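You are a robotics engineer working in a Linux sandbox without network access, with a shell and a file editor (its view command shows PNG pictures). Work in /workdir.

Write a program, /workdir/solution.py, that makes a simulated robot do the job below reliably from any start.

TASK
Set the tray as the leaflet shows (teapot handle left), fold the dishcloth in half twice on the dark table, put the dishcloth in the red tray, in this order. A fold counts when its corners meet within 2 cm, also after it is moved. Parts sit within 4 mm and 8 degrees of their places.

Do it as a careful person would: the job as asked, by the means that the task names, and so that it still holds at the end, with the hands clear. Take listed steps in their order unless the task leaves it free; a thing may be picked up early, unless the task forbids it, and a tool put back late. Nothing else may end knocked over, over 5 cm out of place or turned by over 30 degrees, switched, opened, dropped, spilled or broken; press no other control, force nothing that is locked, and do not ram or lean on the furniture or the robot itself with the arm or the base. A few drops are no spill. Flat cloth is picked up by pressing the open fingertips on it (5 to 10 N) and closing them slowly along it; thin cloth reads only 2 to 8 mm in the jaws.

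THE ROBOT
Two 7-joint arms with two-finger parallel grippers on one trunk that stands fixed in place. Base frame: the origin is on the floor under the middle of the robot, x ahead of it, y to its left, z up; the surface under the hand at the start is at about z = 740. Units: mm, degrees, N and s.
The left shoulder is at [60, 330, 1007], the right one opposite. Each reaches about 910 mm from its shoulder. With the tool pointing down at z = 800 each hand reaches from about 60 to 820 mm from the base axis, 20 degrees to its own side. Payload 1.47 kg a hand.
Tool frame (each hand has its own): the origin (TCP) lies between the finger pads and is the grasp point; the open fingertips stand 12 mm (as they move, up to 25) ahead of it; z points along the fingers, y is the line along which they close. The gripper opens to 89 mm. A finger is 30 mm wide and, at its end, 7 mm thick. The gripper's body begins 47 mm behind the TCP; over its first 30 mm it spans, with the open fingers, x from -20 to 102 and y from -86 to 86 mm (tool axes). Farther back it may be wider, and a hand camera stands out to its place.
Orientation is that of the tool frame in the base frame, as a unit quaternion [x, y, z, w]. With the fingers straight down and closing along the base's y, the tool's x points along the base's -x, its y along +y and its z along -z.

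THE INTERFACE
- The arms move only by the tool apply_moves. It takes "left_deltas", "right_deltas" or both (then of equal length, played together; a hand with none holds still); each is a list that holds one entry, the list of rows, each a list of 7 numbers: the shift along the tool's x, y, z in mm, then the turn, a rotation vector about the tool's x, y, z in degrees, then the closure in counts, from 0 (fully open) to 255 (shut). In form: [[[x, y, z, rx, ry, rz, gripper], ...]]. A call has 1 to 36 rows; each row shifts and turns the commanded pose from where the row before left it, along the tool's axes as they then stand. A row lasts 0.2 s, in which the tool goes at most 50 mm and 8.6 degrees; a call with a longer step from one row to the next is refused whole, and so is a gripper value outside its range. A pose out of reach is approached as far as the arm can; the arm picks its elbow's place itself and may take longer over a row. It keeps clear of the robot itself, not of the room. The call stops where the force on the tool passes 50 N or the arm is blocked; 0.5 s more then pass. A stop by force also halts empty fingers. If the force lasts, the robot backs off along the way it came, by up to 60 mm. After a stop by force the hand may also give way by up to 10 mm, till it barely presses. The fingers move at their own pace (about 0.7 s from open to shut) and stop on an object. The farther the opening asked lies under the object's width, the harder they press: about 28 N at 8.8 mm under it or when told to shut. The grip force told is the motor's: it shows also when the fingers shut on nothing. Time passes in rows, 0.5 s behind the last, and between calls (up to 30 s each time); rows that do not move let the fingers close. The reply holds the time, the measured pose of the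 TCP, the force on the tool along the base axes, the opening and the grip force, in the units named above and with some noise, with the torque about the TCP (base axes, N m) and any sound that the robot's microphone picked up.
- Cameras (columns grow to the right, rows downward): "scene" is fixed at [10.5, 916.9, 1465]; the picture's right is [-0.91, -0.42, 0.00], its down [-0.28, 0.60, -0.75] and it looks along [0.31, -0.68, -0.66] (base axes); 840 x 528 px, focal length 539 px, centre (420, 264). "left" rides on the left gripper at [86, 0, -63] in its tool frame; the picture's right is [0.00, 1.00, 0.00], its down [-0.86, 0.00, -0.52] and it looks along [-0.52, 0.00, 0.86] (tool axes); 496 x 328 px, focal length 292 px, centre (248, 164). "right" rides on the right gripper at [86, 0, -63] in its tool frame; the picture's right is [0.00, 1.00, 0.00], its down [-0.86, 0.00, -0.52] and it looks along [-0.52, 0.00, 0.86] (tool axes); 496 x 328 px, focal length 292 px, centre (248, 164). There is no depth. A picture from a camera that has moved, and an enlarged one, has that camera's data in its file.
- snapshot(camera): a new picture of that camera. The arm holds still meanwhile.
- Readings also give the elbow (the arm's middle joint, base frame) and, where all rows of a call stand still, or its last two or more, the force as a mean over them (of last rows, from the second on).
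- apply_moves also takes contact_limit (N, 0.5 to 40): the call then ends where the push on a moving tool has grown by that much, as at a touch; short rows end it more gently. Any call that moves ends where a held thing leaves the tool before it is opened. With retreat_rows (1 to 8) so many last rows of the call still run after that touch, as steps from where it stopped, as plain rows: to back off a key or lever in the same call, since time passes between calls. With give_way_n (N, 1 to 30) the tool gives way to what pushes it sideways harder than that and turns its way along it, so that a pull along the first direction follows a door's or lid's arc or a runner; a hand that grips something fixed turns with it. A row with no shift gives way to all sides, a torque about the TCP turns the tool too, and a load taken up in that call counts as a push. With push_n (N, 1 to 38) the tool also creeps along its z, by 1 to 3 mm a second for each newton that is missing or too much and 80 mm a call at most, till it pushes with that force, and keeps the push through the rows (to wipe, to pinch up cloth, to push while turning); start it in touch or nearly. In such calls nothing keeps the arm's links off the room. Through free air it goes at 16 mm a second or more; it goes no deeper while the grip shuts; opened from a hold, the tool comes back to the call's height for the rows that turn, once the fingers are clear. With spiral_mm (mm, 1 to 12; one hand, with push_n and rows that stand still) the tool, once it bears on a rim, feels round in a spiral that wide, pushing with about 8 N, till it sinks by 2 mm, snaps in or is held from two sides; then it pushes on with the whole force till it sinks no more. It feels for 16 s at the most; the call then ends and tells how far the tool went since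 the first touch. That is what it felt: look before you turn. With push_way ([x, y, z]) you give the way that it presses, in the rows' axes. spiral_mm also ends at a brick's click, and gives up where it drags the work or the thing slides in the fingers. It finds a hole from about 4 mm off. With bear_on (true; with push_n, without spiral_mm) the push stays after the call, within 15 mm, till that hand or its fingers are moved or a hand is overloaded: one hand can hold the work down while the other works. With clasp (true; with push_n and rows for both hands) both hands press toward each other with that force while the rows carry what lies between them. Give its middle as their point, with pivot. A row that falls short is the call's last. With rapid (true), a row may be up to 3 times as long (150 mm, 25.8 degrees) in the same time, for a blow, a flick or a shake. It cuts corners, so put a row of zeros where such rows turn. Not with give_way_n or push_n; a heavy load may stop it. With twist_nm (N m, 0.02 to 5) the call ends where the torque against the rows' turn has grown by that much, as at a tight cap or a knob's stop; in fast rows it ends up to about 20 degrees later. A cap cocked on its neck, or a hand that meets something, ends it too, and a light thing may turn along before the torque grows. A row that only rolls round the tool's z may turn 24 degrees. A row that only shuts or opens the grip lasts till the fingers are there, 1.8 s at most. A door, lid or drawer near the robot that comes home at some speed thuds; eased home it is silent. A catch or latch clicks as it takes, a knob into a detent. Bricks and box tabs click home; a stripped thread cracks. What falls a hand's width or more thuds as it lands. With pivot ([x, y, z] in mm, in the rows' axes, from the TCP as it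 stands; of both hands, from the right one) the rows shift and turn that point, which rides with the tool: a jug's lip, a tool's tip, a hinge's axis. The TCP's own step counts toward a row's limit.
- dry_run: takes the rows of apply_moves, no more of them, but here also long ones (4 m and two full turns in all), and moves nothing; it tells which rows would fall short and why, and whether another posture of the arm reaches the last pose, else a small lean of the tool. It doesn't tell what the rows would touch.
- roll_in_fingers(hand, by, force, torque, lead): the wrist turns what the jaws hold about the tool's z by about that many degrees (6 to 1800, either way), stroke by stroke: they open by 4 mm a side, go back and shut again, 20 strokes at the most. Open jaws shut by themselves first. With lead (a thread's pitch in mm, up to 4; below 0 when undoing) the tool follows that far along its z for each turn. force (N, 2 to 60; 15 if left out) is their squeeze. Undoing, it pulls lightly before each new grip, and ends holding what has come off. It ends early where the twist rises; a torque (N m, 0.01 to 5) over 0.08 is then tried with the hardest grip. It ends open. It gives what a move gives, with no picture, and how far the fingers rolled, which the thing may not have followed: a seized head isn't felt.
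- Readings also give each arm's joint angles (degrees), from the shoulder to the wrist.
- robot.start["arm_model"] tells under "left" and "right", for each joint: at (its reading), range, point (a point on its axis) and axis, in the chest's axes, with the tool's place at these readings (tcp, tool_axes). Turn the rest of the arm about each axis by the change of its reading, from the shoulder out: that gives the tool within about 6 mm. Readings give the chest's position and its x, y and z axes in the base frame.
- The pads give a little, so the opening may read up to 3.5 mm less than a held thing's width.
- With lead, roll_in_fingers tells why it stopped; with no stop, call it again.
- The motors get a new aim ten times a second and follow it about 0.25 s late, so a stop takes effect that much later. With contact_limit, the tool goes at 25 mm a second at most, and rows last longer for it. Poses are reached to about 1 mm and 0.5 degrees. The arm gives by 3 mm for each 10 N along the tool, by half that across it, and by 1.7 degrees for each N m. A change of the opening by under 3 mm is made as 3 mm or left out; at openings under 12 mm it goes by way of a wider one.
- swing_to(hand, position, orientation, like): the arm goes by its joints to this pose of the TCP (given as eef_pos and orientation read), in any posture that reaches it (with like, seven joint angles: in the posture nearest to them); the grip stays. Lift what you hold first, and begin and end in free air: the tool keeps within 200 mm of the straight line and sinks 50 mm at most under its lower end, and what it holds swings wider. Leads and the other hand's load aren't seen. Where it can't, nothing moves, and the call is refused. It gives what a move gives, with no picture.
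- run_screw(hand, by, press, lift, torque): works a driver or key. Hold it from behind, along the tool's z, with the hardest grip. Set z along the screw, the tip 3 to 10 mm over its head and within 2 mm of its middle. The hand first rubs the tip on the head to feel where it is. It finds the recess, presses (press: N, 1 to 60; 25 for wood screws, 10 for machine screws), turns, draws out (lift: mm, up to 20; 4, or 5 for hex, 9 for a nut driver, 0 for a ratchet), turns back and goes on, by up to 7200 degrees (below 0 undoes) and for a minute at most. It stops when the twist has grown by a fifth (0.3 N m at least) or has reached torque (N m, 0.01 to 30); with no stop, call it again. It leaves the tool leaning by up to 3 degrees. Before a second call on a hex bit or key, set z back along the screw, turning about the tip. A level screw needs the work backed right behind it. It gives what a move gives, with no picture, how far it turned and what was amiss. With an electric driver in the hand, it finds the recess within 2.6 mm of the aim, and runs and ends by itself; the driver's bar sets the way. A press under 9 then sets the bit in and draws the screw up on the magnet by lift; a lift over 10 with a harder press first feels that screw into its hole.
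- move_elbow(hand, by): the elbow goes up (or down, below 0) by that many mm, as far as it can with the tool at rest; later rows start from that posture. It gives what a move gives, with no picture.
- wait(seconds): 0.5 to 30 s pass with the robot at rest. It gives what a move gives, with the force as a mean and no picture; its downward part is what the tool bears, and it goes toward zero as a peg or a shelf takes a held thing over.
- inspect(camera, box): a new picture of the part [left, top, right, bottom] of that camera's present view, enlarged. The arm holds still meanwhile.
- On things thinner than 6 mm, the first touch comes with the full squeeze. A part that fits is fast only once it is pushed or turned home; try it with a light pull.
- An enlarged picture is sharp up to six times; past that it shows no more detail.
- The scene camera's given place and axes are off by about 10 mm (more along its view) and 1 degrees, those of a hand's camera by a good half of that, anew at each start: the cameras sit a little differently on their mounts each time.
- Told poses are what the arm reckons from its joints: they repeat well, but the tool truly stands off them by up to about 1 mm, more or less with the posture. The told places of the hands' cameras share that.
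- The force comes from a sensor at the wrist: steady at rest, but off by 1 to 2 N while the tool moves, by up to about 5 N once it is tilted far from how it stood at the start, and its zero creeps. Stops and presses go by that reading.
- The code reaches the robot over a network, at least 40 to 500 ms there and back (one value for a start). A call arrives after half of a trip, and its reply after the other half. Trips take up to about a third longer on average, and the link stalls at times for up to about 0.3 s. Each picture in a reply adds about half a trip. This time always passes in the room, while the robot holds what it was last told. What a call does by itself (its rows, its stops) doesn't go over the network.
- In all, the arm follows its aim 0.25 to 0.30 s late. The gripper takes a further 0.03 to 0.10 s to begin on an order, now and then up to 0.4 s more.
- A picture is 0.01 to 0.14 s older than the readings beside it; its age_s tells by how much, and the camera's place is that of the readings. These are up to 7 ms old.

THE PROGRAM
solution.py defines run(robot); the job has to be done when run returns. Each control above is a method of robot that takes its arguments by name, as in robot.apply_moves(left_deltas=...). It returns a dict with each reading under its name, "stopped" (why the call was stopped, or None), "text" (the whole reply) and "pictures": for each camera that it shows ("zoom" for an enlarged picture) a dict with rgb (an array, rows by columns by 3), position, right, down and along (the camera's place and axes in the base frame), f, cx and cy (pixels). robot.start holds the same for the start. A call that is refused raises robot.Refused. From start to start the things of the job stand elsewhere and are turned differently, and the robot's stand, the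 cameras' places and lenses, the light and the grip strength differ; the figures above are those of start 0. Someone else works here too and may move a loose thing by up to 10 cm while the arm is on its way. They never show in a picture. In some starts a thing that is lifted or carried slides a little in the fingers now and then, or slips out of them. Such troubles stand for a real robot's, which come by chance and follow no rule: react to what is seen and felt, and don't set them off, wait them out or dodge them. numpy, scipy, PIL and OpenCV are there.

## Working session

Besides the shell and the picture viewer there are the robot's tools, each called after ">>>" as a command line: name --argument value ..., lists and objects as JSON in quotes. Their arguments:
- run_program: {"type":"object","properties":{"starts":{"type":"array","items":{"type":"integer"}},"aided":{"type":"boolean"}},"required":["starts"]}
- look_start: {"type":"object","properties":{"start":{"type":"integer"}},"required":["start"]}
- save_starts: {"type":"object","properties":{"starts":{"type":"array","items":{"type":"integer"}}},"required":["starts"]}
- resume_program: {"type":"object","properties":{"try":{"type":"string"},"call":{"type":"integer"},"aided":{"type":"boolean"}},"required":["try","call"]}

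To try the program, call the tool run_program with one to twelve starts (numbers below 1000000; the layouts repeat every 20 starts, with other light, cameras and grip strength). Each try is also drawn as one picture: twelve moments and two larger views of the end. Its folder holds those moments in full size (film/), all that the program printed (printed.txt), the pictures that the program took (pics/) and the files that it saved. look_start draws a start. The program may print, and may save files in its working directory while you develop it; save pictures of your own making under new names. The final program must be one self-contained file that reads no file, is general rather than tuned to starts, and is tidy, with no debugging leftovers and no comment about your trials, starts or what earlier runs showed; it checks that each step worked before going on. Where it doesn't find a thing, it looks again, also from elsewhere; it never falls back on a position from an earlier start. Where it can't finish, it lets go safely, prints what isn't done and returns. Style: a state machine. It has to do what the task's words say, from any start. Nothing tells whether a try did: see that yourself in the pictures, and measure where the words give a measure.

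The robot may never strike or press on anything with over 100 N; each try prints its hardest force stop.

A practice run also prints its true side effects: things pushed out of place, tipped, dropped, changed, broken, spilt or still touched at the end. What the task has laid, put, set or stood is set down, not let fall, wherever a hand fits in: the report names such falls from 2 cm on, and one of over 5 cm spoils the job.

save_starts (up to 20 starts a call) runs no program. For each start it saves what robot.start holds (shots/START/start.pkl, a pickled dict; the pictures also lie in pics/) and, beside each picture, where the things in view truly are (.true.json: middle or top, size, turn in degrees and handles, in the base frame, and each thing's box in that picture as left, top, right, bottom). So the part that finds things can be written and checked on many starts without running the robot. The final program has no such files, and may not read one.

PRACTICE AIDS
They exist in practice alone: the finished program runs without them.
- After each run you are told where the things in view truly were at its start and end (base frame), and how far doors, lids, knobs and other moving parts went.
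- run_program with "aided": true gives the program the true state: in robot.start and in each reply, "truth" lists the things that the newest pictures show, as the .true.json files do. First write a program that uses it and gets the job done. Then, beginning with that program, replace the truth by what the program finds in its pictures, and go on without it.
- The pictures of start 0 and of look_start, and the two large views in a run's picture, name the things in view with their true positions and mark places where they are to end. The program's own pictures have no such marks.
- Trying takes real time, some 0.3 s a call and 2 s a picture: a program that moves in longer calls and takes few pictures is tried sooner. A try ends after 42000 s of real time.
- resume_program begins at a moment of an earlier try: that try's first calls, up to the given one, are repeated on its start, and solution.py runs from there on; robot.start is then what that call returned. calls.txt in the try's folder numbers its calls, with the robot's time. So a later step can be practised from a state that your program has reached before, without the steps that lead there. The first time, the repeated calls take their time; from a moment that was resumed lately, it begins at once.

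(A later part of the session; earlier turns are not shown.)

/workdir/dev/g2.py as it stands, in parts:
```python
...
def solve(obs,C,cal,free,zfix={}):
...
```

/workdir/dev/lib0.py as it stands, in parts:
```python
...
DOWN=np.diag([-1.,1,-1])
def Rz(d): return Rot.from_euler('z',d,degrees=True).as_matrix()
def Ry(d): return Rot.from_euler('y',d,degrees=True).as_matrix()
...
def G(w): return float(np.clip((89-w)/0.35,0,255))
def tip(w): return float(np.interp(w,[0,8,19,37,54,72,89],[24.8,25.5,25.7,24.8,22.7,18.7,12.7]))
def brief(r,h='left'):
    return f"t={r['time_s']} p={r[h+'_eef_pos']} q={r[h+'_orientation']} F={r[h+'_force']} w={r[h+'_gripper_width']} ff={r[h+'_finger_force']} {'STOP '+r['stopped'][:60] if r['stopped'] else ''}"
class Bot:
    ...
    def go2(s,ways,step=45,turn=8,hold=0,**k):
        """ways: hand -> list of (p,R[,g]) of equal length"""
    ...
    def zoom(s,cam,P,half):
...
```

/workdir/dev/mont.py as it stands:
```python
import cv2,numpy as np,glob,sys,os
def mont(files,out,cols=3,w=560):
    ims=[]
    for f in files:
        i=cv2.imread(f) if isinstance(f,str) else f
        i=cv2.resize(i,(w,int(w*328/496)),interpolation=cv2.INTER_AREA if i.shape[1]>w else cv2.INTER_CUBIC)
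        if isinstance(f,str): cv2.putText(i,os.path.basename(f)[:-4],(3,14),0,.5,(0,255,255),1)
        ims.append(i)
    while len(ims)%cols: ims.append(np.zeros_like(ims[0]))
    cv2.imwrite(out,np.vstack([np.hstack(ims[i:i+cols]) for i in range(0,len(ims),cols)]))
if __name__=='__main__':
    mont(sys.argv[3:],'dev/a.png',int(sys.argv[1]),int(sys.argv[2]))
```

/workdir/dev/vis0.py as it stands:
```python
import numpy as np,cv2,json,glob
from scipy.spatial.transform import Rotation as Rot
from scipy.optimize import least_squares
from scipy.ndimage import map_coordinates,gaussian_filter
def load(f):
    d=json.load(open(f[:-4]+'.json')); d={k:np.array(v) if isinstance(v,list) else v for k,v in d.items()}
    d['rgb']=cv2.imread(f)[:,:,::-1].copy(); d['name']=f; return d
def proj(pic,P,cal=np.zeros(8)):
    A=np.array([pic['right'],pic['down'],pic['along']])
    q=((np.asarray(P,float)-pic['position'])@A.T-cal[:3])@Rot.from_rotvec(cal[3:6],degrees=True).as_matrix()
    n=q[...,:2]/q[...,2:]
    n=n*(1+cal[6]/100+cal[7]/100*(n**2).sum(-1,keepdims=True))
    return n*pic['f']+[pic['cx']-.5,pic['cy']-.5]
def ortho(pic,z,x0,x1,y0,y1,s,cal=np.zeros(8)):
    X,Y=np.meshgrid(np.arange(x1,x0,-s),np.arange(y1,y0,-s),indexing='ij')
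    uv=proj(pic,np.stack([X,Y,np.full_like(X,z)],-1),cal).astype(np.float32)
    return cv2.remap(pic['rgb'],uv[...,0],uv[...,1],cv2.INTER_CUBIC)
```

```bash
cd /workdir; cat > dev/g3.py <<'E'
exec(open('dev/vis0.py').read())
import pickle
cal,C=pickle.load(open('dev/cal9.pkl','rb'))
D='runs/005_start9/pics/'
def side(f,c,z0,r0,cal,half=50,s=.16,top=95):
    """picture re-drawn on the upright plane through the axis; shift fitted on a known circle"""
    p=load(D+f)
    a=np.linspace(0,2*np.pi,120); P=np.c_[c[0]+r0*np.cos(a),c[1]+r0*np.sin(a),0*a+z0]
    if cal is None:
        cal=np.zeros(8)
        g=cv2.GaussianBlur(p['rgb'].astype(np.float32),(0,0),1.5); gx=cv2.Sobel(g,5,1,0); gy=cv2.Sobel(g,5,0,1)
        uv=proj(p,P); t=np.gradient(uv,axis=0); n=np.c_[t[:,1],-t[:,0]]/np.linalg.norm(t,axis=1)[:,None]
        best=(0,)
        for du in range(-130,130):
            for dv in range(-130,130):
                q=np.clip((uv+[du,dv]).round().astype(int),0,[g.shape[1]-1,g.shape[0]-1])
                sc=np.sqrt(np.linalg.norm(gx[q[:,1],q[:,0]]*n[:,:1]+gy[q[:,1],q[:,0]]*n[:,1:],axis=1)).sum()
                if sc>best[0]: best=(sc,du,dv)
        p['cx']+=best[1]; p['cy']+=best[2]
    return p,cal
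def draw(p,cal,c,prof,extra=(),k=2):
    im=cv2.resize(p['rgb'],None,fx=k,fy=k,interpolation=cv2.INTER_CUBIC)
    a=np.linspace(0,2*np.pi,60)
    pts=[]
    for z,r in prof:
        P=np.c_[c[0]+r*np.cos(a),c[1]+r*np.sin(a),0*a+740+z]; pts.append(P)
    for P in pts+list(extra):
        for u in (proj(p,P,cal)+.5)*k-.5: cv2.circle(im,tuple(int(x) for x in u.round()),1,(0,255,255),-1)
    uv=(proj(p,np.vstack(pts+list(extra)),cal)+.5)*k; lo=uv.min(0)-30; hi=uv.max(0)+30; m=(lo+hi)/2; h=(hi-lo).max()/2
    M=np.array([[300/h,0,300-m[0]*300/h],[0,300/h,300-m[1]*300/h]])
    return cv2.warpAffine(im,M,(600,600),flags=cv2.INTER_LINEAR)
def ring(c,ax,r):
    ax=np.array(ax,float); ax/=np.linalg.norm(ax); u=np.cross(ax,[0,0,1]); u/=np.linalg.norm(u); v=np.cross(ax,u); a=np.linspace(0,2*np.pi,30)[:,None]
    return np.array(c)+r*(np.cos(a)*u+np.sin(a)*v)
pc=np.r_[C['pot_o'][:2],740]; y=np.radians(-3); hd=np.array([np.sin(y),-np.cos(y),0]); sp=-np.array([np.cos(y),np.sin(y),0]); Z=np.array([0,0,1.])
ex=[ring(pc+hd*92+Z*52,hd*52+Z*16,11.5),ring(pc+hd*42+Z*37,hd*52+Z*16,8),ring(pc+sp*69+Z*56,sp*30+Z*25,5),ring(pc+sp*43+Z*32,sp*30+Z*25,9)]
pot=[(0,30),(6,30),(30,44),(59,34.3),(64,34.3),(64,27.4)]
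out=[]
for f,k,z0,r0,prof,cl,e in [('001_zoom.png','pot_o',804,27.4,pot,None,ex),('036_zoom.png','pot_o',804,27.4,pot,cal,ex),('026_zoom.png','pot_o',804,27.4,pot,cal,ex),
 ('002_zoom.png','str_o',776,29.5,[(0,21),(34,25),(34,29.5),(36,29.5)],None,()),('003_zoom.png','lid',749.5,29.5,[(0,21),(7,29.5),(9.5,29.5),(16,6),(23,9),(32,8)],None,()),
 ('063_zoom.png','lid',749.5,29.5,[(0,21),(7,29.5),(9.5,29.5),(16,6),(23,9),(32,8)],None,()),
 ('004_zoom.png','cadtop',810,21.6,[(0,25),(54,25),(54,23),(68,23),(70,21.6)],None,()),('006_zoom.png',(469,545),790,24.5,[(0,20),(8,20),(12,22.5),(50,24.5)],None,()),('055_zoom.png','cup2',790,24.5,[(0,20),(8,20),(12,22.5),(50,24.5)],cal,())]:
    c=C[k][:2] if isinstance(k,str) else k
    p,cl=side(f,c,z0,r0,cl); out.append(draw(p,cl,c,prof,e))
cv2.imwrite('dev/a.png',np.vstack([np.hstack(out[i:i+3]) for i in (0,3,6)])[:,:,::-1])
E
time python3 dev/g3.py
```

```text
real	0m13.179s
user	0m13.126s
sys	0m0.124s
```

View /workdir/dev/a.png

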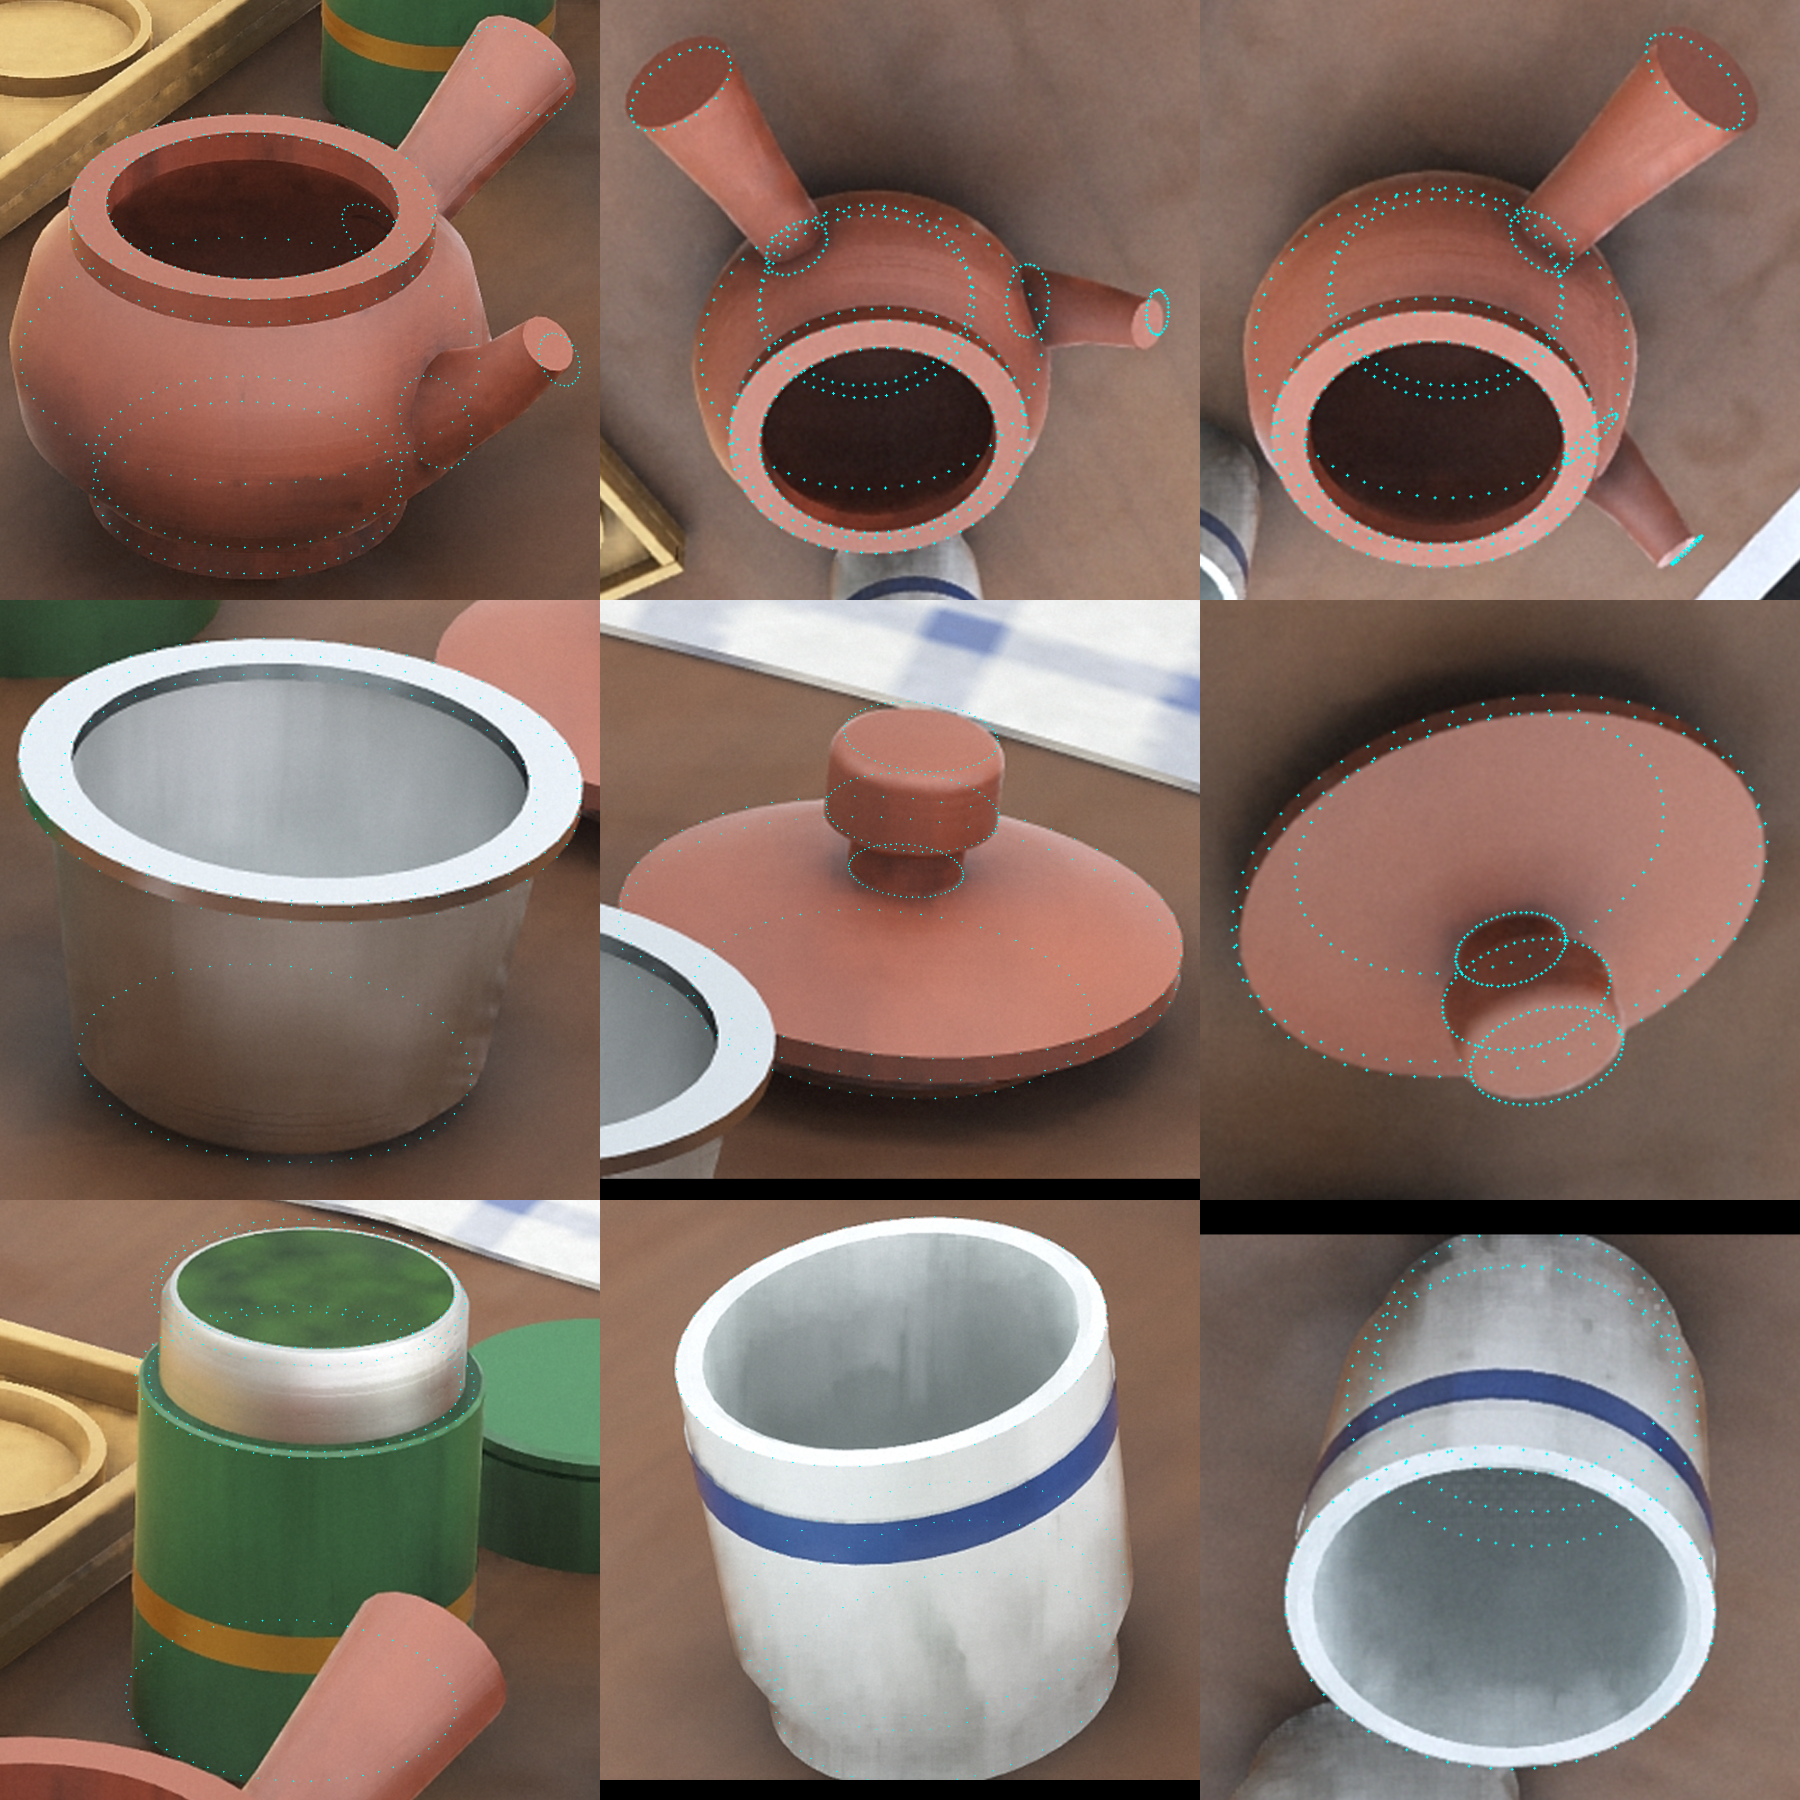

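```bash
cd /workdir; cat >> dev/lib0.py <<'E'
class Kin:
    def __init__(s,start,h):
        m=start['arm_model'][h]; s.h=h; s.at=np.array(m['at']); s.pt=np.array(m['point']); s.ax=np.array(m['axis']); s.ax/=np.linalg.norm(s.ax,axis=1)[:,None]
        s.tcp=np.array(m['tcp']); s.A=np.array(m['tool_axes']).T; s.rng=np.array(m['range']); s.o=np.array(start['chest position']); s.base=s.pt[0]+s.o; s.sg=-1 if h=='left' else 1
    def fk(s,q):
        R=np.eye(3); t=np.zeros(3); P=[];Ax=[]
        for i in range(7):
            P.append(R@s.pt[i]+t+s.o); Ax.append(R@s.ax[i])
            r=Rot.from_rotvec(s.ax[i]*(q[i]-s.at[i]),degrees=True).as_matrix()
            t=t+R@(s.pt[i]-r@s.pt[i]); R=R@r
        return R@s.tcp+t+s.o,R@s.A,np.array(P),np.array(Ax)
    def ik(s,p,R):
        d=np.array(p)-s.base; az=np.degrees(np.arctan2(d[1],d[0])); yaw=np.degrees(np.arctan2(-R[1,0],-R[0,0]))
        q=np.array([s.sg*az,0,0,120,0,60,s.sg*(180-(yaw-az)%360)]); fr=[0,1,3,4,5,6]
        for _ in range(40):
            t,T,P,Ax=s.fk(q); e=np.r_[p-t,200*Rot.from_matrix(R@T.T).as_rotvec()]
            if np.linalg.norm(e)<.5: break
            J=np.c_[np.cross(Ax,t-P),200*Ax].T[:,fr]
            q[fr]+=np.clip(np.degrees(np.linalg.solve(J.T@J+25*np.eye(6),J.T@e)),-15,15)
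        return q
def home(b,h,p,R):
    q=Kin(b.r.start,h).ik(np.array(p,float),R)
    b.last=b.r.swing_to(hand=h,position=list(map(float,p)),orientation=Rot.from_matrix(R).as_quat().tolist(),like=q.tolist())
    b.c[h]=(np.array(p,float),R)
    print('home',h,q.round(),b.last[h+'_joint angles'],brief(b.last,h))
def dry(b,h,way):
    p,R=b.c[h]; rows=[]
    for q,Q in way:
        rows.append([*(R.T@(np.array(q)-p)).tolist(),*Rot.from_matrix(R.T@Q).as_rotvec(degrees=True).tolist(),b.g[h]]); p,R=np.array(q),Q
    return b.r.dry_run(**{h+'_deltas':[rows]})['text']
def cloth(b):
    for t in b.last.get('truth',[]):
        if t['name']=='dishcloth': return np.array(t['own_corners']),t
E
cat > dev/e3.py <<'E'
def run(robot):
    b=Bot(robot)
    home(b,'right',[420,-400,1000],Rz(120)@DOWN)
    home(b,'left',[420,300,1000],Rz(180)@DOWN)
    for h,sy in (('left',1),('right',-1)):
      for az in (0,-35):
        for tilt in (0,15,30):
          for yaw in (90,180,270):
            d=np.array([np.cos(np.radians(az*sy)),np.sin(np.radians(az*sy)),0]); o=np.array([60,330*sy,765])
            R=Rz(az*sy)@Ry(tilt)@Rz(yaw)@DOWN
            t=dry(b,h,[(o+d*300,R)]+[(o+d*r,R) for r in range(280,99,-20)])
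            print(h,az,tilt,yaw,t[len(h)+6:150])
    C,t=cloth(b); print(t)
    near=C[C[:,0].argsort()[:2]]; far=C[C[:,0].argsort()[2:]]
    NR,NL=near[near[:,1].argsort()]; FR,FL=far[far[:,1].argsort()]
    ex=(FL-NL)/np.linalg.norm(FL-NL); ey=(NL-NR)/np.linalg.norm(NL-NR); Z=np.array([0,0,1.])
    R=Rz(90+np.degrees(np.arctan2(ex[1],ex[0])))@DOWN
    W=40; inx=W/2+10; iny=18
    P={'left':NL+ex*inx-ey*iny,'right':NR+ex*inx+ey*iny}
    Q={'left':FL-ex*inx-ey*iny,'right':FR-ex*inx+ey*iny}
    def at(D,z): return {h:np.r_[D[h][:2],z] for h in D}
    b.go2({h:[(at(P,900)[h],R,G(W)),(at(P,775)[h],R)] for h in P}); print(brief(b.last),brief(b.last,'right'))
    def pics(tag):
        b.zoom('scene',(NL+FR)/2+[0,0,50],190); b.last=robot.wait(seconds=.5); print(tag,cloth(b)[1]); print('  ',brief(b.last)); print('  ',brief(b.last,'right'))
    pics('before')
    b.go2({h:[(at(P,767)[h],R)] for h in P})
    b.go2({h:[(None,None,None,5),(None,None,255,15),(None,None,255,3)] for h in P},push_n=7); print(b.last['text'])
    pics('pinched'); robot.snapshot(camera='left'); robot.snapshot(camera='right')
    b.go2({h:[(at(P,810)[h]+ex*10,R)] for h in P},step=15)
    pics('lifted'); robot.snapshot(camera='left'); robot.snapshot(camera='right')
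    def arc(f): return {h:P[h]+(Q[h]-P[h])*(1-np.cos(f*np.pi))/2+Z*(27+110*np.sin(f*np.pi)) for h in P}
    b.go2({h:[(arc(f)[h],R) for f in (.25,.35,.5)] for h in P},step=20); pics('mid')
    b.go2({h:[(arc(f)[h],R) for f in (.65,.8,.9,.97)] for h in P},step=20); pics('end')
    b.go2({h:[(None,None,G(40),6)] for h in P}); pics('open')
    b.go2({h:[(at(Q,900)[h],R)] for h in P},step=20); pics('up'); robot.snapshot(camera='left'); robot.snapshot(camera='right')
E
cat dev/lib0.py dev/e3.py > solution.py
```

```text
(no output)
```

>>> run_program --starts '[11]' --aided true

```text
start 11: the program ran to its end; ended at 58 s after 66 calls; force stops 0; side effects: none; picture: runs/006_start11/film.png
truly, at the start (base frame, mm): clay teapot middle [415.0, 356.0, 772.0], turned -3.0 degrees; tea strainer middle [331.0, 190.0, 758.0], turned 95.0 degrees; teapot lid middle [345.0, 109.0, 756.0], turned 84.0 degrees; green tea caddy middle [442.0, 223.0, 775.0], turned 100.0 degrees; caddy lid middle [576.0, 94.0, 750.0], turned 160.0 degrees; tasting cup middle [613.0, 477.0, 765.0], turned -10.0 degrees; tasting cup middle [518.0, 539.0, 765.0], turned 152.0 degrees; tasting cup middle [681.0, 586.0, 765.0], turned -40.0 degrees; tasting cup middle [411.0, 516.0, 765.0], turned 85.0 degrees; dishcloth middle [469.0, -90.0, 741.0], its own corners [[296.0, 56.0, 741.0], [292.0, -218.0, 741.0], [634.0, -228.0, 741.0], [638.0, 45.0, 742.0]], 100% lying open; dark table top [630.0, 50.0, 740.0], turned -90.0 degrees; towel basket top [500.0, -350.0, 745.0], turned -90.0 degrees; bamboo tea tray middle [585.0, 275.0, 748.0], turned -90.0 degrees
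truly, at the end (base frame, mm): clay teapot middle [415.0, 356.0, 772.0], turned -3.0 degrees; tea strainer middle [331.0, 190.0, 758.0], turned 95.0 degrees; teapot lid middle [345.0, 109.0, 756.0], turned 84.0 degrees; green tea caddy middle [442.0, 223.0, 775.0], turned 100.0 degrees; caddy lid middle [576.0, 94.0, 750.0], turned 160.0 degrees; tasting cup middle [613.0, 477.0, 765.0], turned -10.0 degrees; tasting cup middle [518.0, 539.0, 765.0], turned 152.0 degrees; dishcloth middle [533.0, -116.0, 747.0], its own corners [[398.0, -97.0, 741.0], [594.0, -235.0, 743.0], [618.0, -244.0, 741.0], [622.0, 29.0, 742.0]], 52% lying open; dark table top [630.0, 50.0, 740.0], turned -90.0 degrees; towel basket top [500.0, -350.0, 745.0], turned -90.0 degrees; red tray middle [500.0, -350.0, 755.0], turned -90.0 degrees; tea tray leaflet middle [826.0, 205.0, 873.0], turned -78.0 degrees; bamboo tea tray middle [585.0, 275.0, 748.0], turned -90.0 degrees
: [455.0, -99.0, 745.0], 'corners': [[326.0, -221.0, 759.0], [611.0, -244.0, 741.0], [626.0, 30.0, 742.0], [283.0, 43.0, 741.0]], 'top_z': 791.0, 'own_corners': [[283.0, 43.0, 741.0], [326.0, -221.0, 759.0], [611.0, -244.0, 741.0], [626.0, 30.0, 742.0]], 'lies_open': 0.96}
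   t=38.2 p=[333.1, 36.9, 799.9] q=[-0.695, 0.719, 0.001, -0.001] F=[0.0, 0.2, -0.1] w=0.0 ff=22.6 
   t=38.2 p=[329.1, -202.6, 800.8] q=[-0.695, 0.719, 0.0, 0.001] F=[0.1, -0.2, -0.3] w=2.7 ff=13.7 
mid {'name': 'dishcloth', 'centre': [487.0, -110.0, 761.0], 'corners': [[408.0, 14.0, 752.0], [440.0, -238.0, 741.0], [612.0, -243.0, 741.0], [623.0, 30.0, 742.0]], 'top_z': 868.0, 'own_corners': [[328.0, -72.0, 741.0], [459.0, -222.0, 837.0], [612.0, -243.0, 741.0], [623.0, 30.0, 742.0]], 'lies_open': 0.7}
   t=43.7 p=[466.8, 33.3, 878.5] q=[-0.695, 0.719, 0.001, -0.001] F=[0.0, 0.4, 0.0] w=0.0 ff=22.7 
   t=43.7 p=[462.6, -204.1, 877.8] q=[-0.695, 0.719, 0.0, 0.001] F=[0.2, 0.2, 0.0] w=2.7 ff=13.2 
end {'name': 'dishcloth', 'centre': [533.0, -116.0, 747.0], 'corners': [[472.0, 22.0, 753.0], [480.0, -244.0, 741.0], [618.0, -244.0, 741.0], [622.0, 29.0, 742.0]], 'top_z': 784.0, 'own_corners': [[398.0, -97.0, 741.0], [591.0, -226.0, 743.0], [618.0, -244.0, 741.0], [622.0, 29.0, 742.0]], 'lies_open': 0.52}
   t=48.3 p=[607.0, 28.4, 779.2] q=[-0.695, 0.719, 0.001, -0.001] F=[0.2, 0.0, -0.1] w=0.0 ff=22.3 
   t=48.3 p=[602.0, -208.3, 779.1] q=[-0.695, 0.719, 0.0, 0.001] F=[0.9, 0.0, 1.6] w=2.7 ff=13.9 
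open {'name': 'dishcloth', 'centre': [533.0, -116.0, 747.0], 'corners': [[472.0, 22.0, 752.0], [480.0, -244.0, 741.0], [618.0, -244.0, 741.0], [622.0, 29.0, 742.0]], 'top_z': 784.0, 'own_corners': [[398.0, -97.0, 741.0], [584.0, -233.0, 743.0], [618.0, -244.0, 741.0], [622.0, 29.0, 742.0]], 'lies_open': 0.52}
   t=53.6 p=[607.0, 28.3, 779.2] q=[-0.694, 0.72, 0.001, -0.001] F=[0.1, -0.1, 0.0] w=40.0 ff=0.1 
   t=53.6 p=[603.2, -209.2, 778.7] q=[-0.695, 0.719, 0.0, 0.0] F=[0.0, 0.0, 0.3] w=40.5 ff=0.0 
up {'name': 'dishcloth', 'centre': [533.0, -116.0, 747.0], 'corners': [[472.0, 22.0, 752.0], [480.0, -244.0, 741.0], [618.0, -244.0, 741.0], [622.0, 29.0, 742.0]], 'top_z': 784.0, 'own_corners': [[398.0, -97.0, 741.0], [594.0, -235.0, 743.0], [618.0, -244.0, 741.0], [622.0, 29.0, 742.0]], 'lies_open': 0.52}
   t=57.2 p=[607.1, 28.5, 899.1] q=[-0.695, 0.719, 0.001, -0.001] F=[0.1, 0.4, -0.3] w=40.0 ff=0.1 
   t=57.2 p=[604.2, -208.8, 900.8] q=[-0.695, 0.719, 0.0, 0.0] F=[-0.1, 0.0, 0.0] w=40.5 ff=0.1
```

```bash
cd /workdir; head -75 runs/006_start11/printed.txt | cut -c1-260; python3 dev/mont.py 4 480 $(ls runs/006_start11/pics/*.png | tail -n +4)
```

```text
home right [-11. -21.   0. 132.  -0.  69.  49.] [-11.7, -21.0, 0.5, 132.4, 0.3, 68.6, 48.6] t=4.5 p=[420.2, -400.2, 999.6] q=[0.866, -0.5, 0.0, -0.001] F=[0.0, 0.2, 0.2] w=88.8 ff=0.0 
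home left [  5. -22.   0. 133.   0.  69.   5.] [5.7, -22.1, -0.8, 133.2, -0.3, 69.0, 5.0] t=8.4 p=[419.6, 299.7, 999.9] q=[1.0, -0.001, -0.002, 0.0] F=[-0.1, -0.1, -0.2] w=88.8 ff=0.2 
left 0 0 90 would fall short: row 8, 9, 10, 11 (row 8: joint 4 at its end (1 is at the shoulder); short by 20.0 mm and 0.0 degrees; no clear posture rea
left 0 0 180 would fall short: row 8, 9, 10, 11 (row 8: joint 4 at its end (1 is at the shoulder); short by 20.0 mm and 0.0 degrees; no clear posture rea
left 0 0 270 would fall short: row 8, 9, 10, 11 (row 8: joint 4 at its end (1 is at the shoulder); short by 20.0 mm and 0.0 degrees; no clear posture rea
left 0 15 90 would fall short: row 10, 11 (row 10: joint 4 at its end (1 is at the shoulder); short by 21.0 mm and 0.0 degrees; no clear posture reaches 
left 0 15 180 would fall short: row 11 (row 11: the arm would meet the robot's body; short by 14.0 mm and 0.0 degrees; no clear posture reaches the last p
left 0 15 270 would fall short: row 10, 11 (row 10: joint 4 at its end (1 is at the shoulder); short by 21.0 mm and 0.0 degrees; no clear posture reaches 
left 0 30 90 would fall short: row 10, 11 (row 10: the arm would meet the robot's body; short by 15.0 mm and 0.0 degrees; no clear posture reaches the la
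left 0 30 180 is in reach
left 0 30 270 would fall short: row 10, 11 (row 10: the arm would meet the robot's body; short by 15.0 mm and 0.0 degrees; no clear posture reaches the la
left -35 0 90 would fall short: row 8, 9, 10, 11 (row 8: joint 4 at its end (1 is at the shoulder); short by 20.0 mm and 0.0 degrees; no clear posture rea
left -35 0 180 would fall short: row 8, 9, 10, 11 (row 8: joint 4 at its end (1 is at the shoulder); short by 20.0 mm and 0.0 degrees; no clear posture rea
left -35 0 270 would fall short: row 8, 9, 10, 11 (row 8: joint 4 at its end (1 is at the shoulder); short by 20.0 mm and 0.0 degrees; no clear posture rea
left -35 15 90 would fall short: row 10, 11 (row 10: joint 4 at its end (1 is at the shoulder); short by 20.0 mm and 0.0 degrees; no clear posture reaches 
left -35 15 180 would fall short: row 11 (row 11: the arm would meet the robot's body; short by 14.0 mm and 0.0 degrees; no clear posture reaches the last p
left -35 15 270 would fall short: row 10, 11 (row 10: the arm would meet the robot's body; short by 20.0 mm and 0.0 degrees; no clear posture reaches the la
left -35 30 90 would fall short: row 10, 11 (row 10: the arm would meet the robot's body; short by 11.0 mm and 0.0 degrees; no clear posture reaches the la
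left -35 30 180 is in reach
left -35 30 270 would fall short: row 10, 11 (row 10: the arm would meet the robot's body; short by 11.0 mm and 0.0 degrees; no clear posture reaches the la
right 0 0 90 would fall short: row 8, 9, 10, 11 (row 8: joint 4 at its end (1 is at the shoulder); short by 20.0 mm and 0.0 degrees; no clear posture re
right 0 0 180 would fall short: row 8, 9, 10, 11 (row 8: joint 4 at its end (1 is at the shoulder); short by 20.0 mm and 0.0 degrees; no clear posture re
right 0 0 270 would fall short: row 8, 9, 10, 11 (row 8: joint 4 at its end (1 is at the shoulder); short by 20.0 mm and 0.0 degrees; no clear posture re
right 0 15 90 would fall short: row 10, 11 (row 10: joint 4 at its end (1 is at the shoulder); short by 23.0 mm and 0.0 degrees; no clear posture reaches
right 0 15 180 would fall short: row 11 (row 11: joint 4 at its end (1 is at the shoulder); short by 10.0 mm and 0.0 degrees; no clear posture reaches the
right 0 15 270 would fall short: row 10, 11 (row 10: joint 4 at its end (1 is at the shoulder); short by 23.0 mm and 0.0 degrees; no clear posture reaches
right 0 30 90 would fall short: row 10, 11 (row 10: the arm would meet the robot's body; short by 15.0 mm and 0.0 degrees; no clear posture reaches the l
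right 0 30 180 s in reach
right 0 30 270 would fall short: row 10, 11 (row 10: the arm would meet the robot's body; short by 15.0 mm and 0.0 degrees; no clear posture reaches the l
right -35 0 90 would fall short: row 8, 9, 10, 11 (row 8: joint 4 at its end (1 is at the shoulder); short by 20.0 mm and 0.0 degrees; no clear posture re
right -35 0 180 would fall short: row 8, 9, 10, 11 (row 8: joint 4 at its end (1 is at the shoulder); short by 20.0 mm and 0.0 degrees; no clear posture re
right -35 0 270 would fall short: row 1, 2, 3, 4, 5, 6, 7, 8, 9, 10, 11 (row 1: the arm would meet the robot's body; short by 67.0 mm and 33.0 degrees; no 
right -35 15 90 would fall short: row 10, 11 (row 10: the arm would meet the robot's body; short by 20.0 mm and 0.0 degrees; no clear posture reaches the l
right -35 15 180 would fall short: row 11 (row 11: the arm would meet the robot's body; short by 14.0 mm and 0.0 degrees; no clear posture reaches the last 
right -35 15 270 would fall short: row 1, 2, 3, 4, 5, 6, 7, 8, 9, 10, 11 (row 1: the arm would meet the robot's body; short by 78.0 mm and 38.0 degrees; no 
right -35 30 90 would fall short: row 10, 11 (row 10: the arm would meet the robot's body; short by 11.0 mm and 0.0 degrees; no clear posture reaches the l
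right -35 30 180 s in reach
right -35 30 270 would fall short: row 1, 2, 3, 4, 5, 6, 7, 8, 9, 10, 11 (row 1: joint 2, 7 at its end (1 is at the shoulder); short by 57.0 mm and 28.0 deg
{'name': 'dishcloth', 'centre': [469.0, -90.0, 741.0], 'corners': [[292.0, -218.0, 741.0], [634.0, -228.0, 741.0], [638.0, 45.0, 742.0], [296.0, 56.0, 741.0]], 'top_z': 742.0, 'own_corners': [[296.0, 56.0, 741.0], [292.0, -218.0, 741.0], [634.0, -228.0, 741.0]
t=18.6 p=[325.2, 36.5, 775.8] q=[-0.695, 0.719, 0.0, -0.002] F=[-0.3, 0.5, -0.1] w=40.0 ff=0.0  t=18.6 p=[322.1, -200.3, 775.0] q=[-0.697, 0.718, 0.0, -0.001] F=[0.2, 0.0, -0.1] w=40.0 ff=0.1 
before {'name': 'dishcloth', 'centre': [469.0, -90.0, 741.0], 'corners': [[292.0, -218.0, 741.0], [634.0, -228.0, 741.0], [638.0, 45.0, 742.0], [296.0, 56.0, 741.0]], 'top_z': 742.0, 'own_corners': [[296.0, 56.0, 741.0], [292.0, -218.0, 741.0], [634.0, -228.0,
   t=20.0 p=[325.6, 37.1, 775.7] q=[-0.697, 0.717, 0.0, -0.002] F=[0.1, 0.1, 0.1] w=40.0 ff=0.0 
   t=20.0 p=[322.2, -200.5, 774.9] q=[-0.697, 0.717, 0.001, 0.001] F=[0.2, 0.1, 0.3] w=40.0 ff=0.0 
time_s: 33.7
left_eef_pos: [326.8, 36.1, 766.0]
left_orientation: [-0.695, 0.719, -0.005, 0.001]
left_force: [-0.4, 0.1, 6.7]
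left_mean force: [-0.86, 0.35, 6.91]
left_ft_torque: [0.01, -0.01, 0.01]
left_gripper_width: 1.9
left_finger_force: 0.0
left_joint angles: [34.1, 9.9, 13.0, 144.7, -5.4, 25.2, -40.3]
left_elbow: [136.9, 264.2, 1286.9]
right_eef_pos: [324.1, -199.8, 766.0]
right_orientation: [-0.696, 0.718, 0.0, 0.004]
right_force: [-0.4, 0.1, 8.4]
right_mean force: [-0.28, 0.21, 6.97]
right_ft_torque: [0.1, 0.03, -0.01]
right_gripper_width: 2.7
right_finger_force: 13.6
right_joint angles: [-8.9, -7.4, 38.2, 164.7, 13.0, 21.3, 108.9]
right_elbow: [68.0, -297.9, 1303.1]
left joints allow a turn about the tool's z of: [180.0, -260.0]
right joints allow a turn about the tool's z of: [90.0, -290.0]
chest position: [-0.3, 0.2, 1007.1]
chest axes: [[1.0, 0.0, 0.0002], [0.0, 1.0, -0.0001], [-0.0002, 0.0001, 1.0]]
pinched {'name': 'dishcloth', 'centre': [458.0, -97.0, 742.0], 'corners': [[308.0, -217.0, 741.0], [611.0, -243.0, 741.0], [629.0, 30.0, 742.0], [310.0, 53.0, 741.0]], 'top_z': 757.0, 'own_corners': [[310.0, 53.0, 741.0], [308.0, -217.0, 741.0], [611.0, -243.0
   t=35.1 p=[326.8, 36.0, 766.0] q=[-0.695, 0.719, -0.005, 0.001] F=[-0.7, 0.3, 7.7] w=1.9 ff=0.0 
   t=35.1 p=[324.1, -200.0, 766.1] q=[-0.696, 0.718, -0.001, 0.003] F=[0.5, 1.0, 4.7] w=2.7 ff=13.7 
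lifted {'name': 'dishcloth', 'centre': [455.0, -99.0, 745.0], 'corners': [[326.0, -221.0, 759.0], [611.0, -244.0, 741.0], [626.0, 30.0, 742.0], [283.0, 43.0, 741.0]], 'top_z': 791.0, 'own_corners': [[283.0, 43.0, 741.0], [326.0, -221.0, 759.0], [611.0, -244.0,
   t=38.2 p=[333.1, 36.9, 799.9] q=[-0.695, 0.719, 0.001, -0.001] F=[0.0, 0.2, -0.1] w=0.0 ff=22.6 
   t=38.2 p=[329.1, -202.6, 800.8] q=[-0.695, 0.719, 0.0, 0.001] F=[0.1, -0.2, -0.3] w=2.7 ff=13.7 
mid {'name': 'dishcloth', 'centre': [487.0, -110.0, 761.0], 'corners': [[408.0, 14.0, 752.0], [440.0, -238.0, 741.0], [612.0, -243.0, 741.0], [623.0, 30.0, 742.0]], 'top_z': 868.0, 'own_corners': [[328.0, -72.0, 741.0], [459.0, -222.0, 837.0], [612.0, -243.0, 
   t=43.7 p=[466.8, 33.3, 878.5] q=[-0.695, 0.719, 0.001, -0.001] F=[0.0, 0.4, 0.0] w=0.0 ff=22.7 
   t=43.7 p=[462.6, -204.1, 877.8] q=[-0.695, 0.719, 0.0, 0.001] F=[0.2, 0.2, 0.0] w=2.7 ff=13.2 
```

View /workdir/dev/a.png

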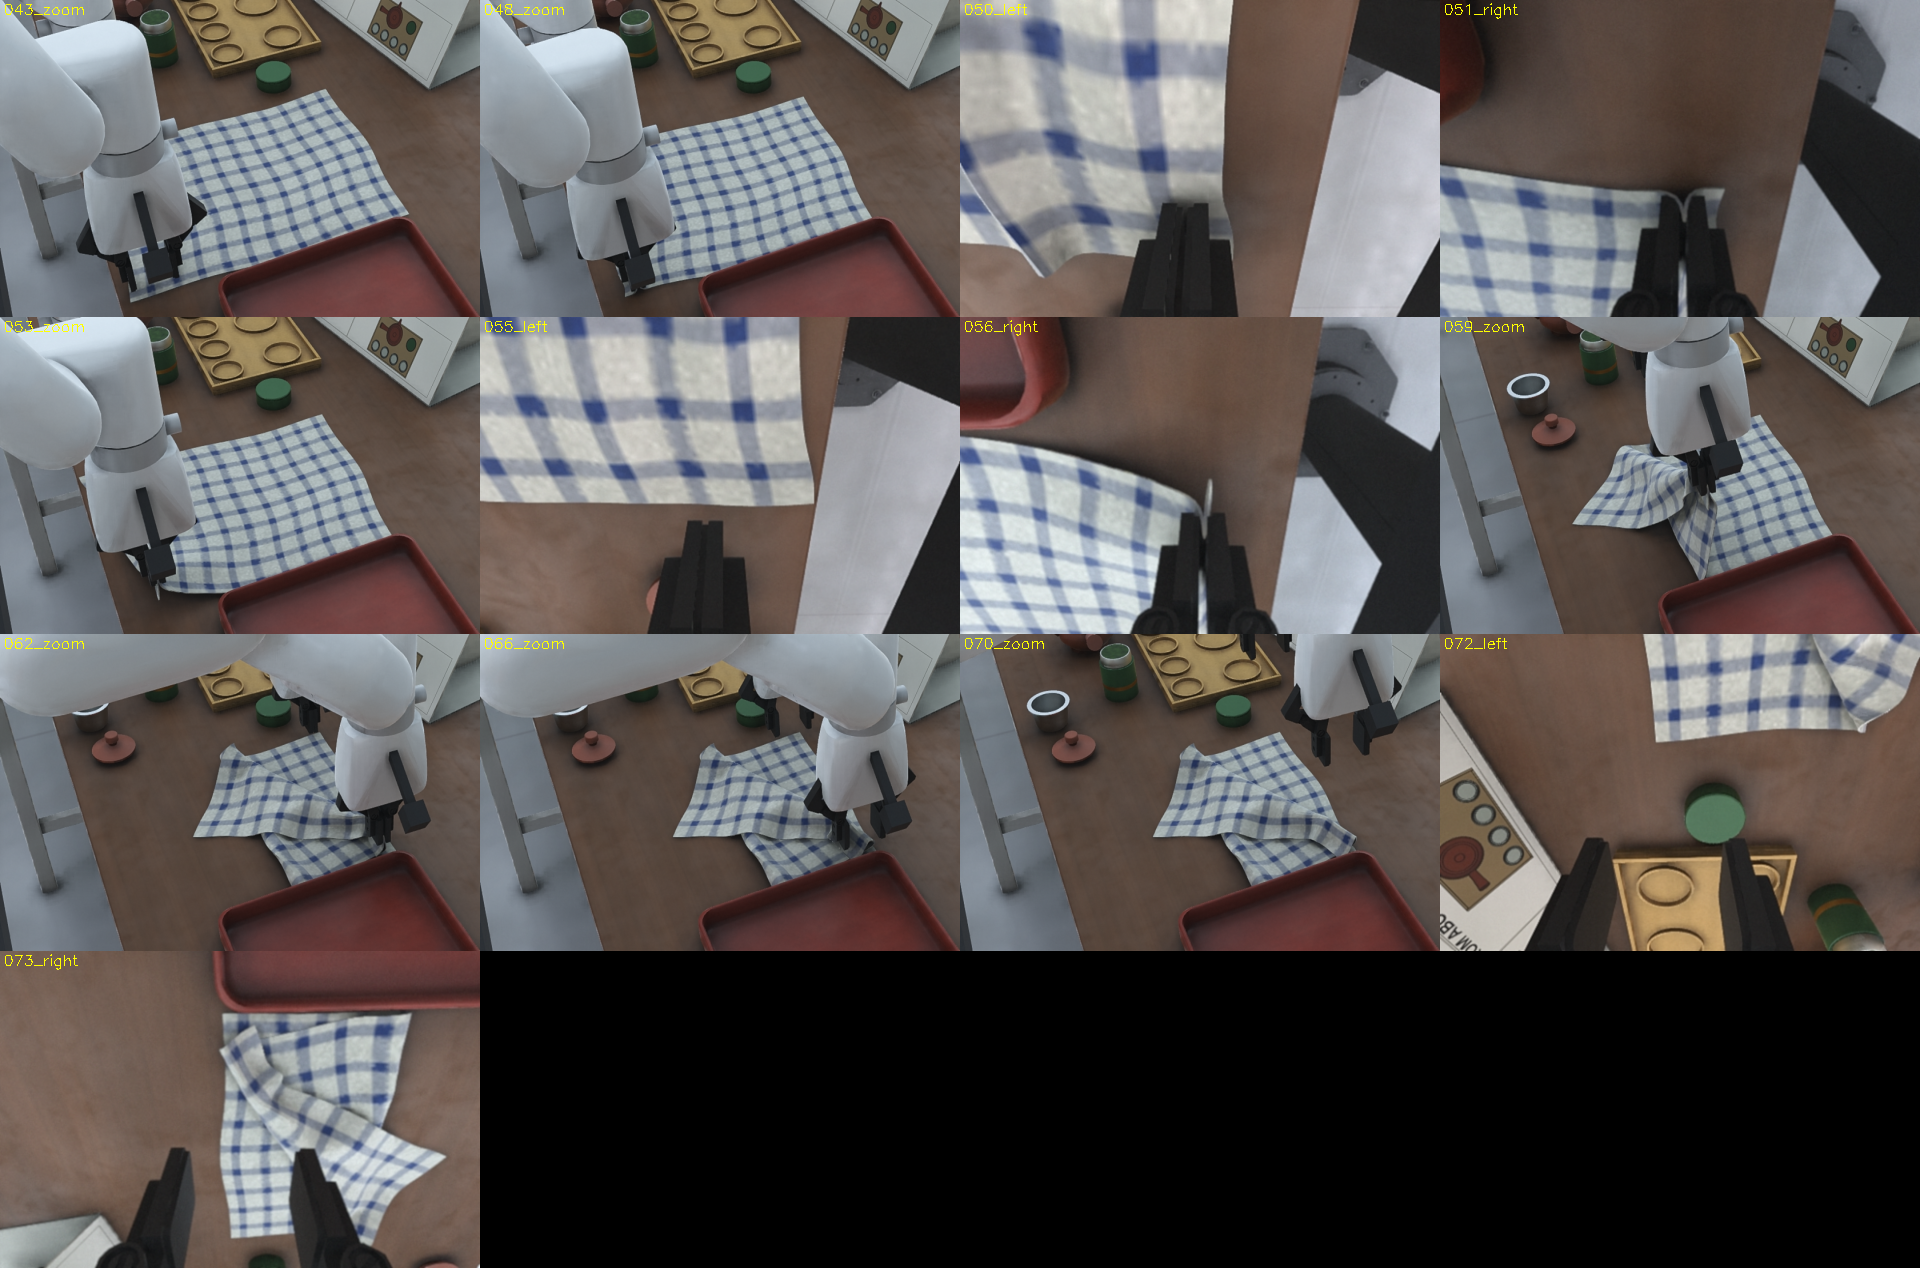

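```bash
cd /workdir; cat > dev/e3.py <<'E'
def run(robot):
    b=Bot(robot)
    key=round(robot.start['left_eef_pos'][0])
    #            W  tail iny  lift  zend
    W,tail,iny,H,zend,tilt={386:(40,8,16,110,8,0),392:(30,-6,14,110,8,0),444:(40,-10,14,110,15,0),400:(28,7,16,130,15,0),427:(40,-3,14,120,15,30),420:(24,-2,14,120,15,0)}.get(key,(40,8,16,110,8,0))
    print('PARAM',key,W,tail,iny,H,zend,tilt)
    C,t=cloth(b); C0=C
    home(b,'right',[420,C[:,1].min()-50,1000],Rz(120)@DOWN)
    home(b,'left',[420,C[:,1].max()+150,1000],Rz(120)@DOWN)
    ix=C[:,0].argsort(); n=ix[:2][C[ix[:2],1].argsort()]; f=ix[2:][C[ix[2:],1].argsort()]
    NR,NL=C[n]; FR,FL=C[f]
    ex=(FL-NL)/np.linalg.norm(FL-NL); ey=(NL-NR)/np.linalg.norm(NL-NR); Z=np.array([0,0,1.])
    R=Rz(90+np.degrees(np.arctan2(ex[1],ex[0])))@DOWN
    inx=W/2+tail
    P={'left':NL+ex*inx-ey*iny,'right':NR+ex*inx+ey*iny}
    def at(D,z): return {h:np.r_[D[h][:2],z] for h in D}
    b.go2({h:[(at(P,900)[h],R,G(W)),(at(P,775)[h],R),(at(P,744+tip(W))[h],R)] for h in P})
    def pics(tag,sc=True,hand=False):
        if sc: b.zoom('scene',(NL+FR)/2+[0,0,50],190)
        if hand: robot.snapshot(camera='left'); robot.snapshot(camera='right')
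        b.last=robot.wait(seconds=.5); c=cloth(b)[0]; r=b.last
        print(tag,'NR NL FR FL',c[np.r_[n,f]].astype(int).tolist(),'w',r['left_gripper_width'],r['right_gripper_width'],r['left_finger_force'],r['right_finger_force'],'err',(c[n]-c[f]).tolist())
        return c
    pics('before',False)
    k=int((W-13)/3.5)
    b.go2({h:[(None,None,None,4),(None,None,G(13),k),(None,None,255,1),(None,None,255,3)] for h in P},push_n=7)
    pics('pinched',False,True)
    b.go2({h:[(at(P,790)[h]+ex*5,R)] for h in P},step=15)
    c=pics('lifted',False); FR,FL=c[f]
    Q={'left':FL-ex*inx-ey*iny,'right':FR-ex*inx+ey*iny}
    def arc(f):
        T=Rot.from_rotvec(ey*tilt*f,degrees=True).as_matrix()@R
        return {h:(P[h]+(Q[h]-P[h])*(1-np.cos(f*np.pi))/2+Z*(zend*f+H*np.sin(f*np.pi))-T[:,2]*25,T) for h in P}
    b.go2({h:[arc(f)[h] for f in (.15,.25,.35,.5)] for h in P},step=20); pics('mid')
    b.go2({h:[arc(f)[h] for f in (.65,.8,.9,1)] for h in P},step=20); pics('end',True,True)
    b.go2({h:[(None,None,G(30),1),(None,None,None,3)] for h in P}); pics('open',False)
    b.go2({h:[(at(Q,900)[h],R)] for h in P},step=20); pics('up',True,True)
E
cat dev/lib0.py dev/e3.py > solution.py
```

```text
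(no output)
```

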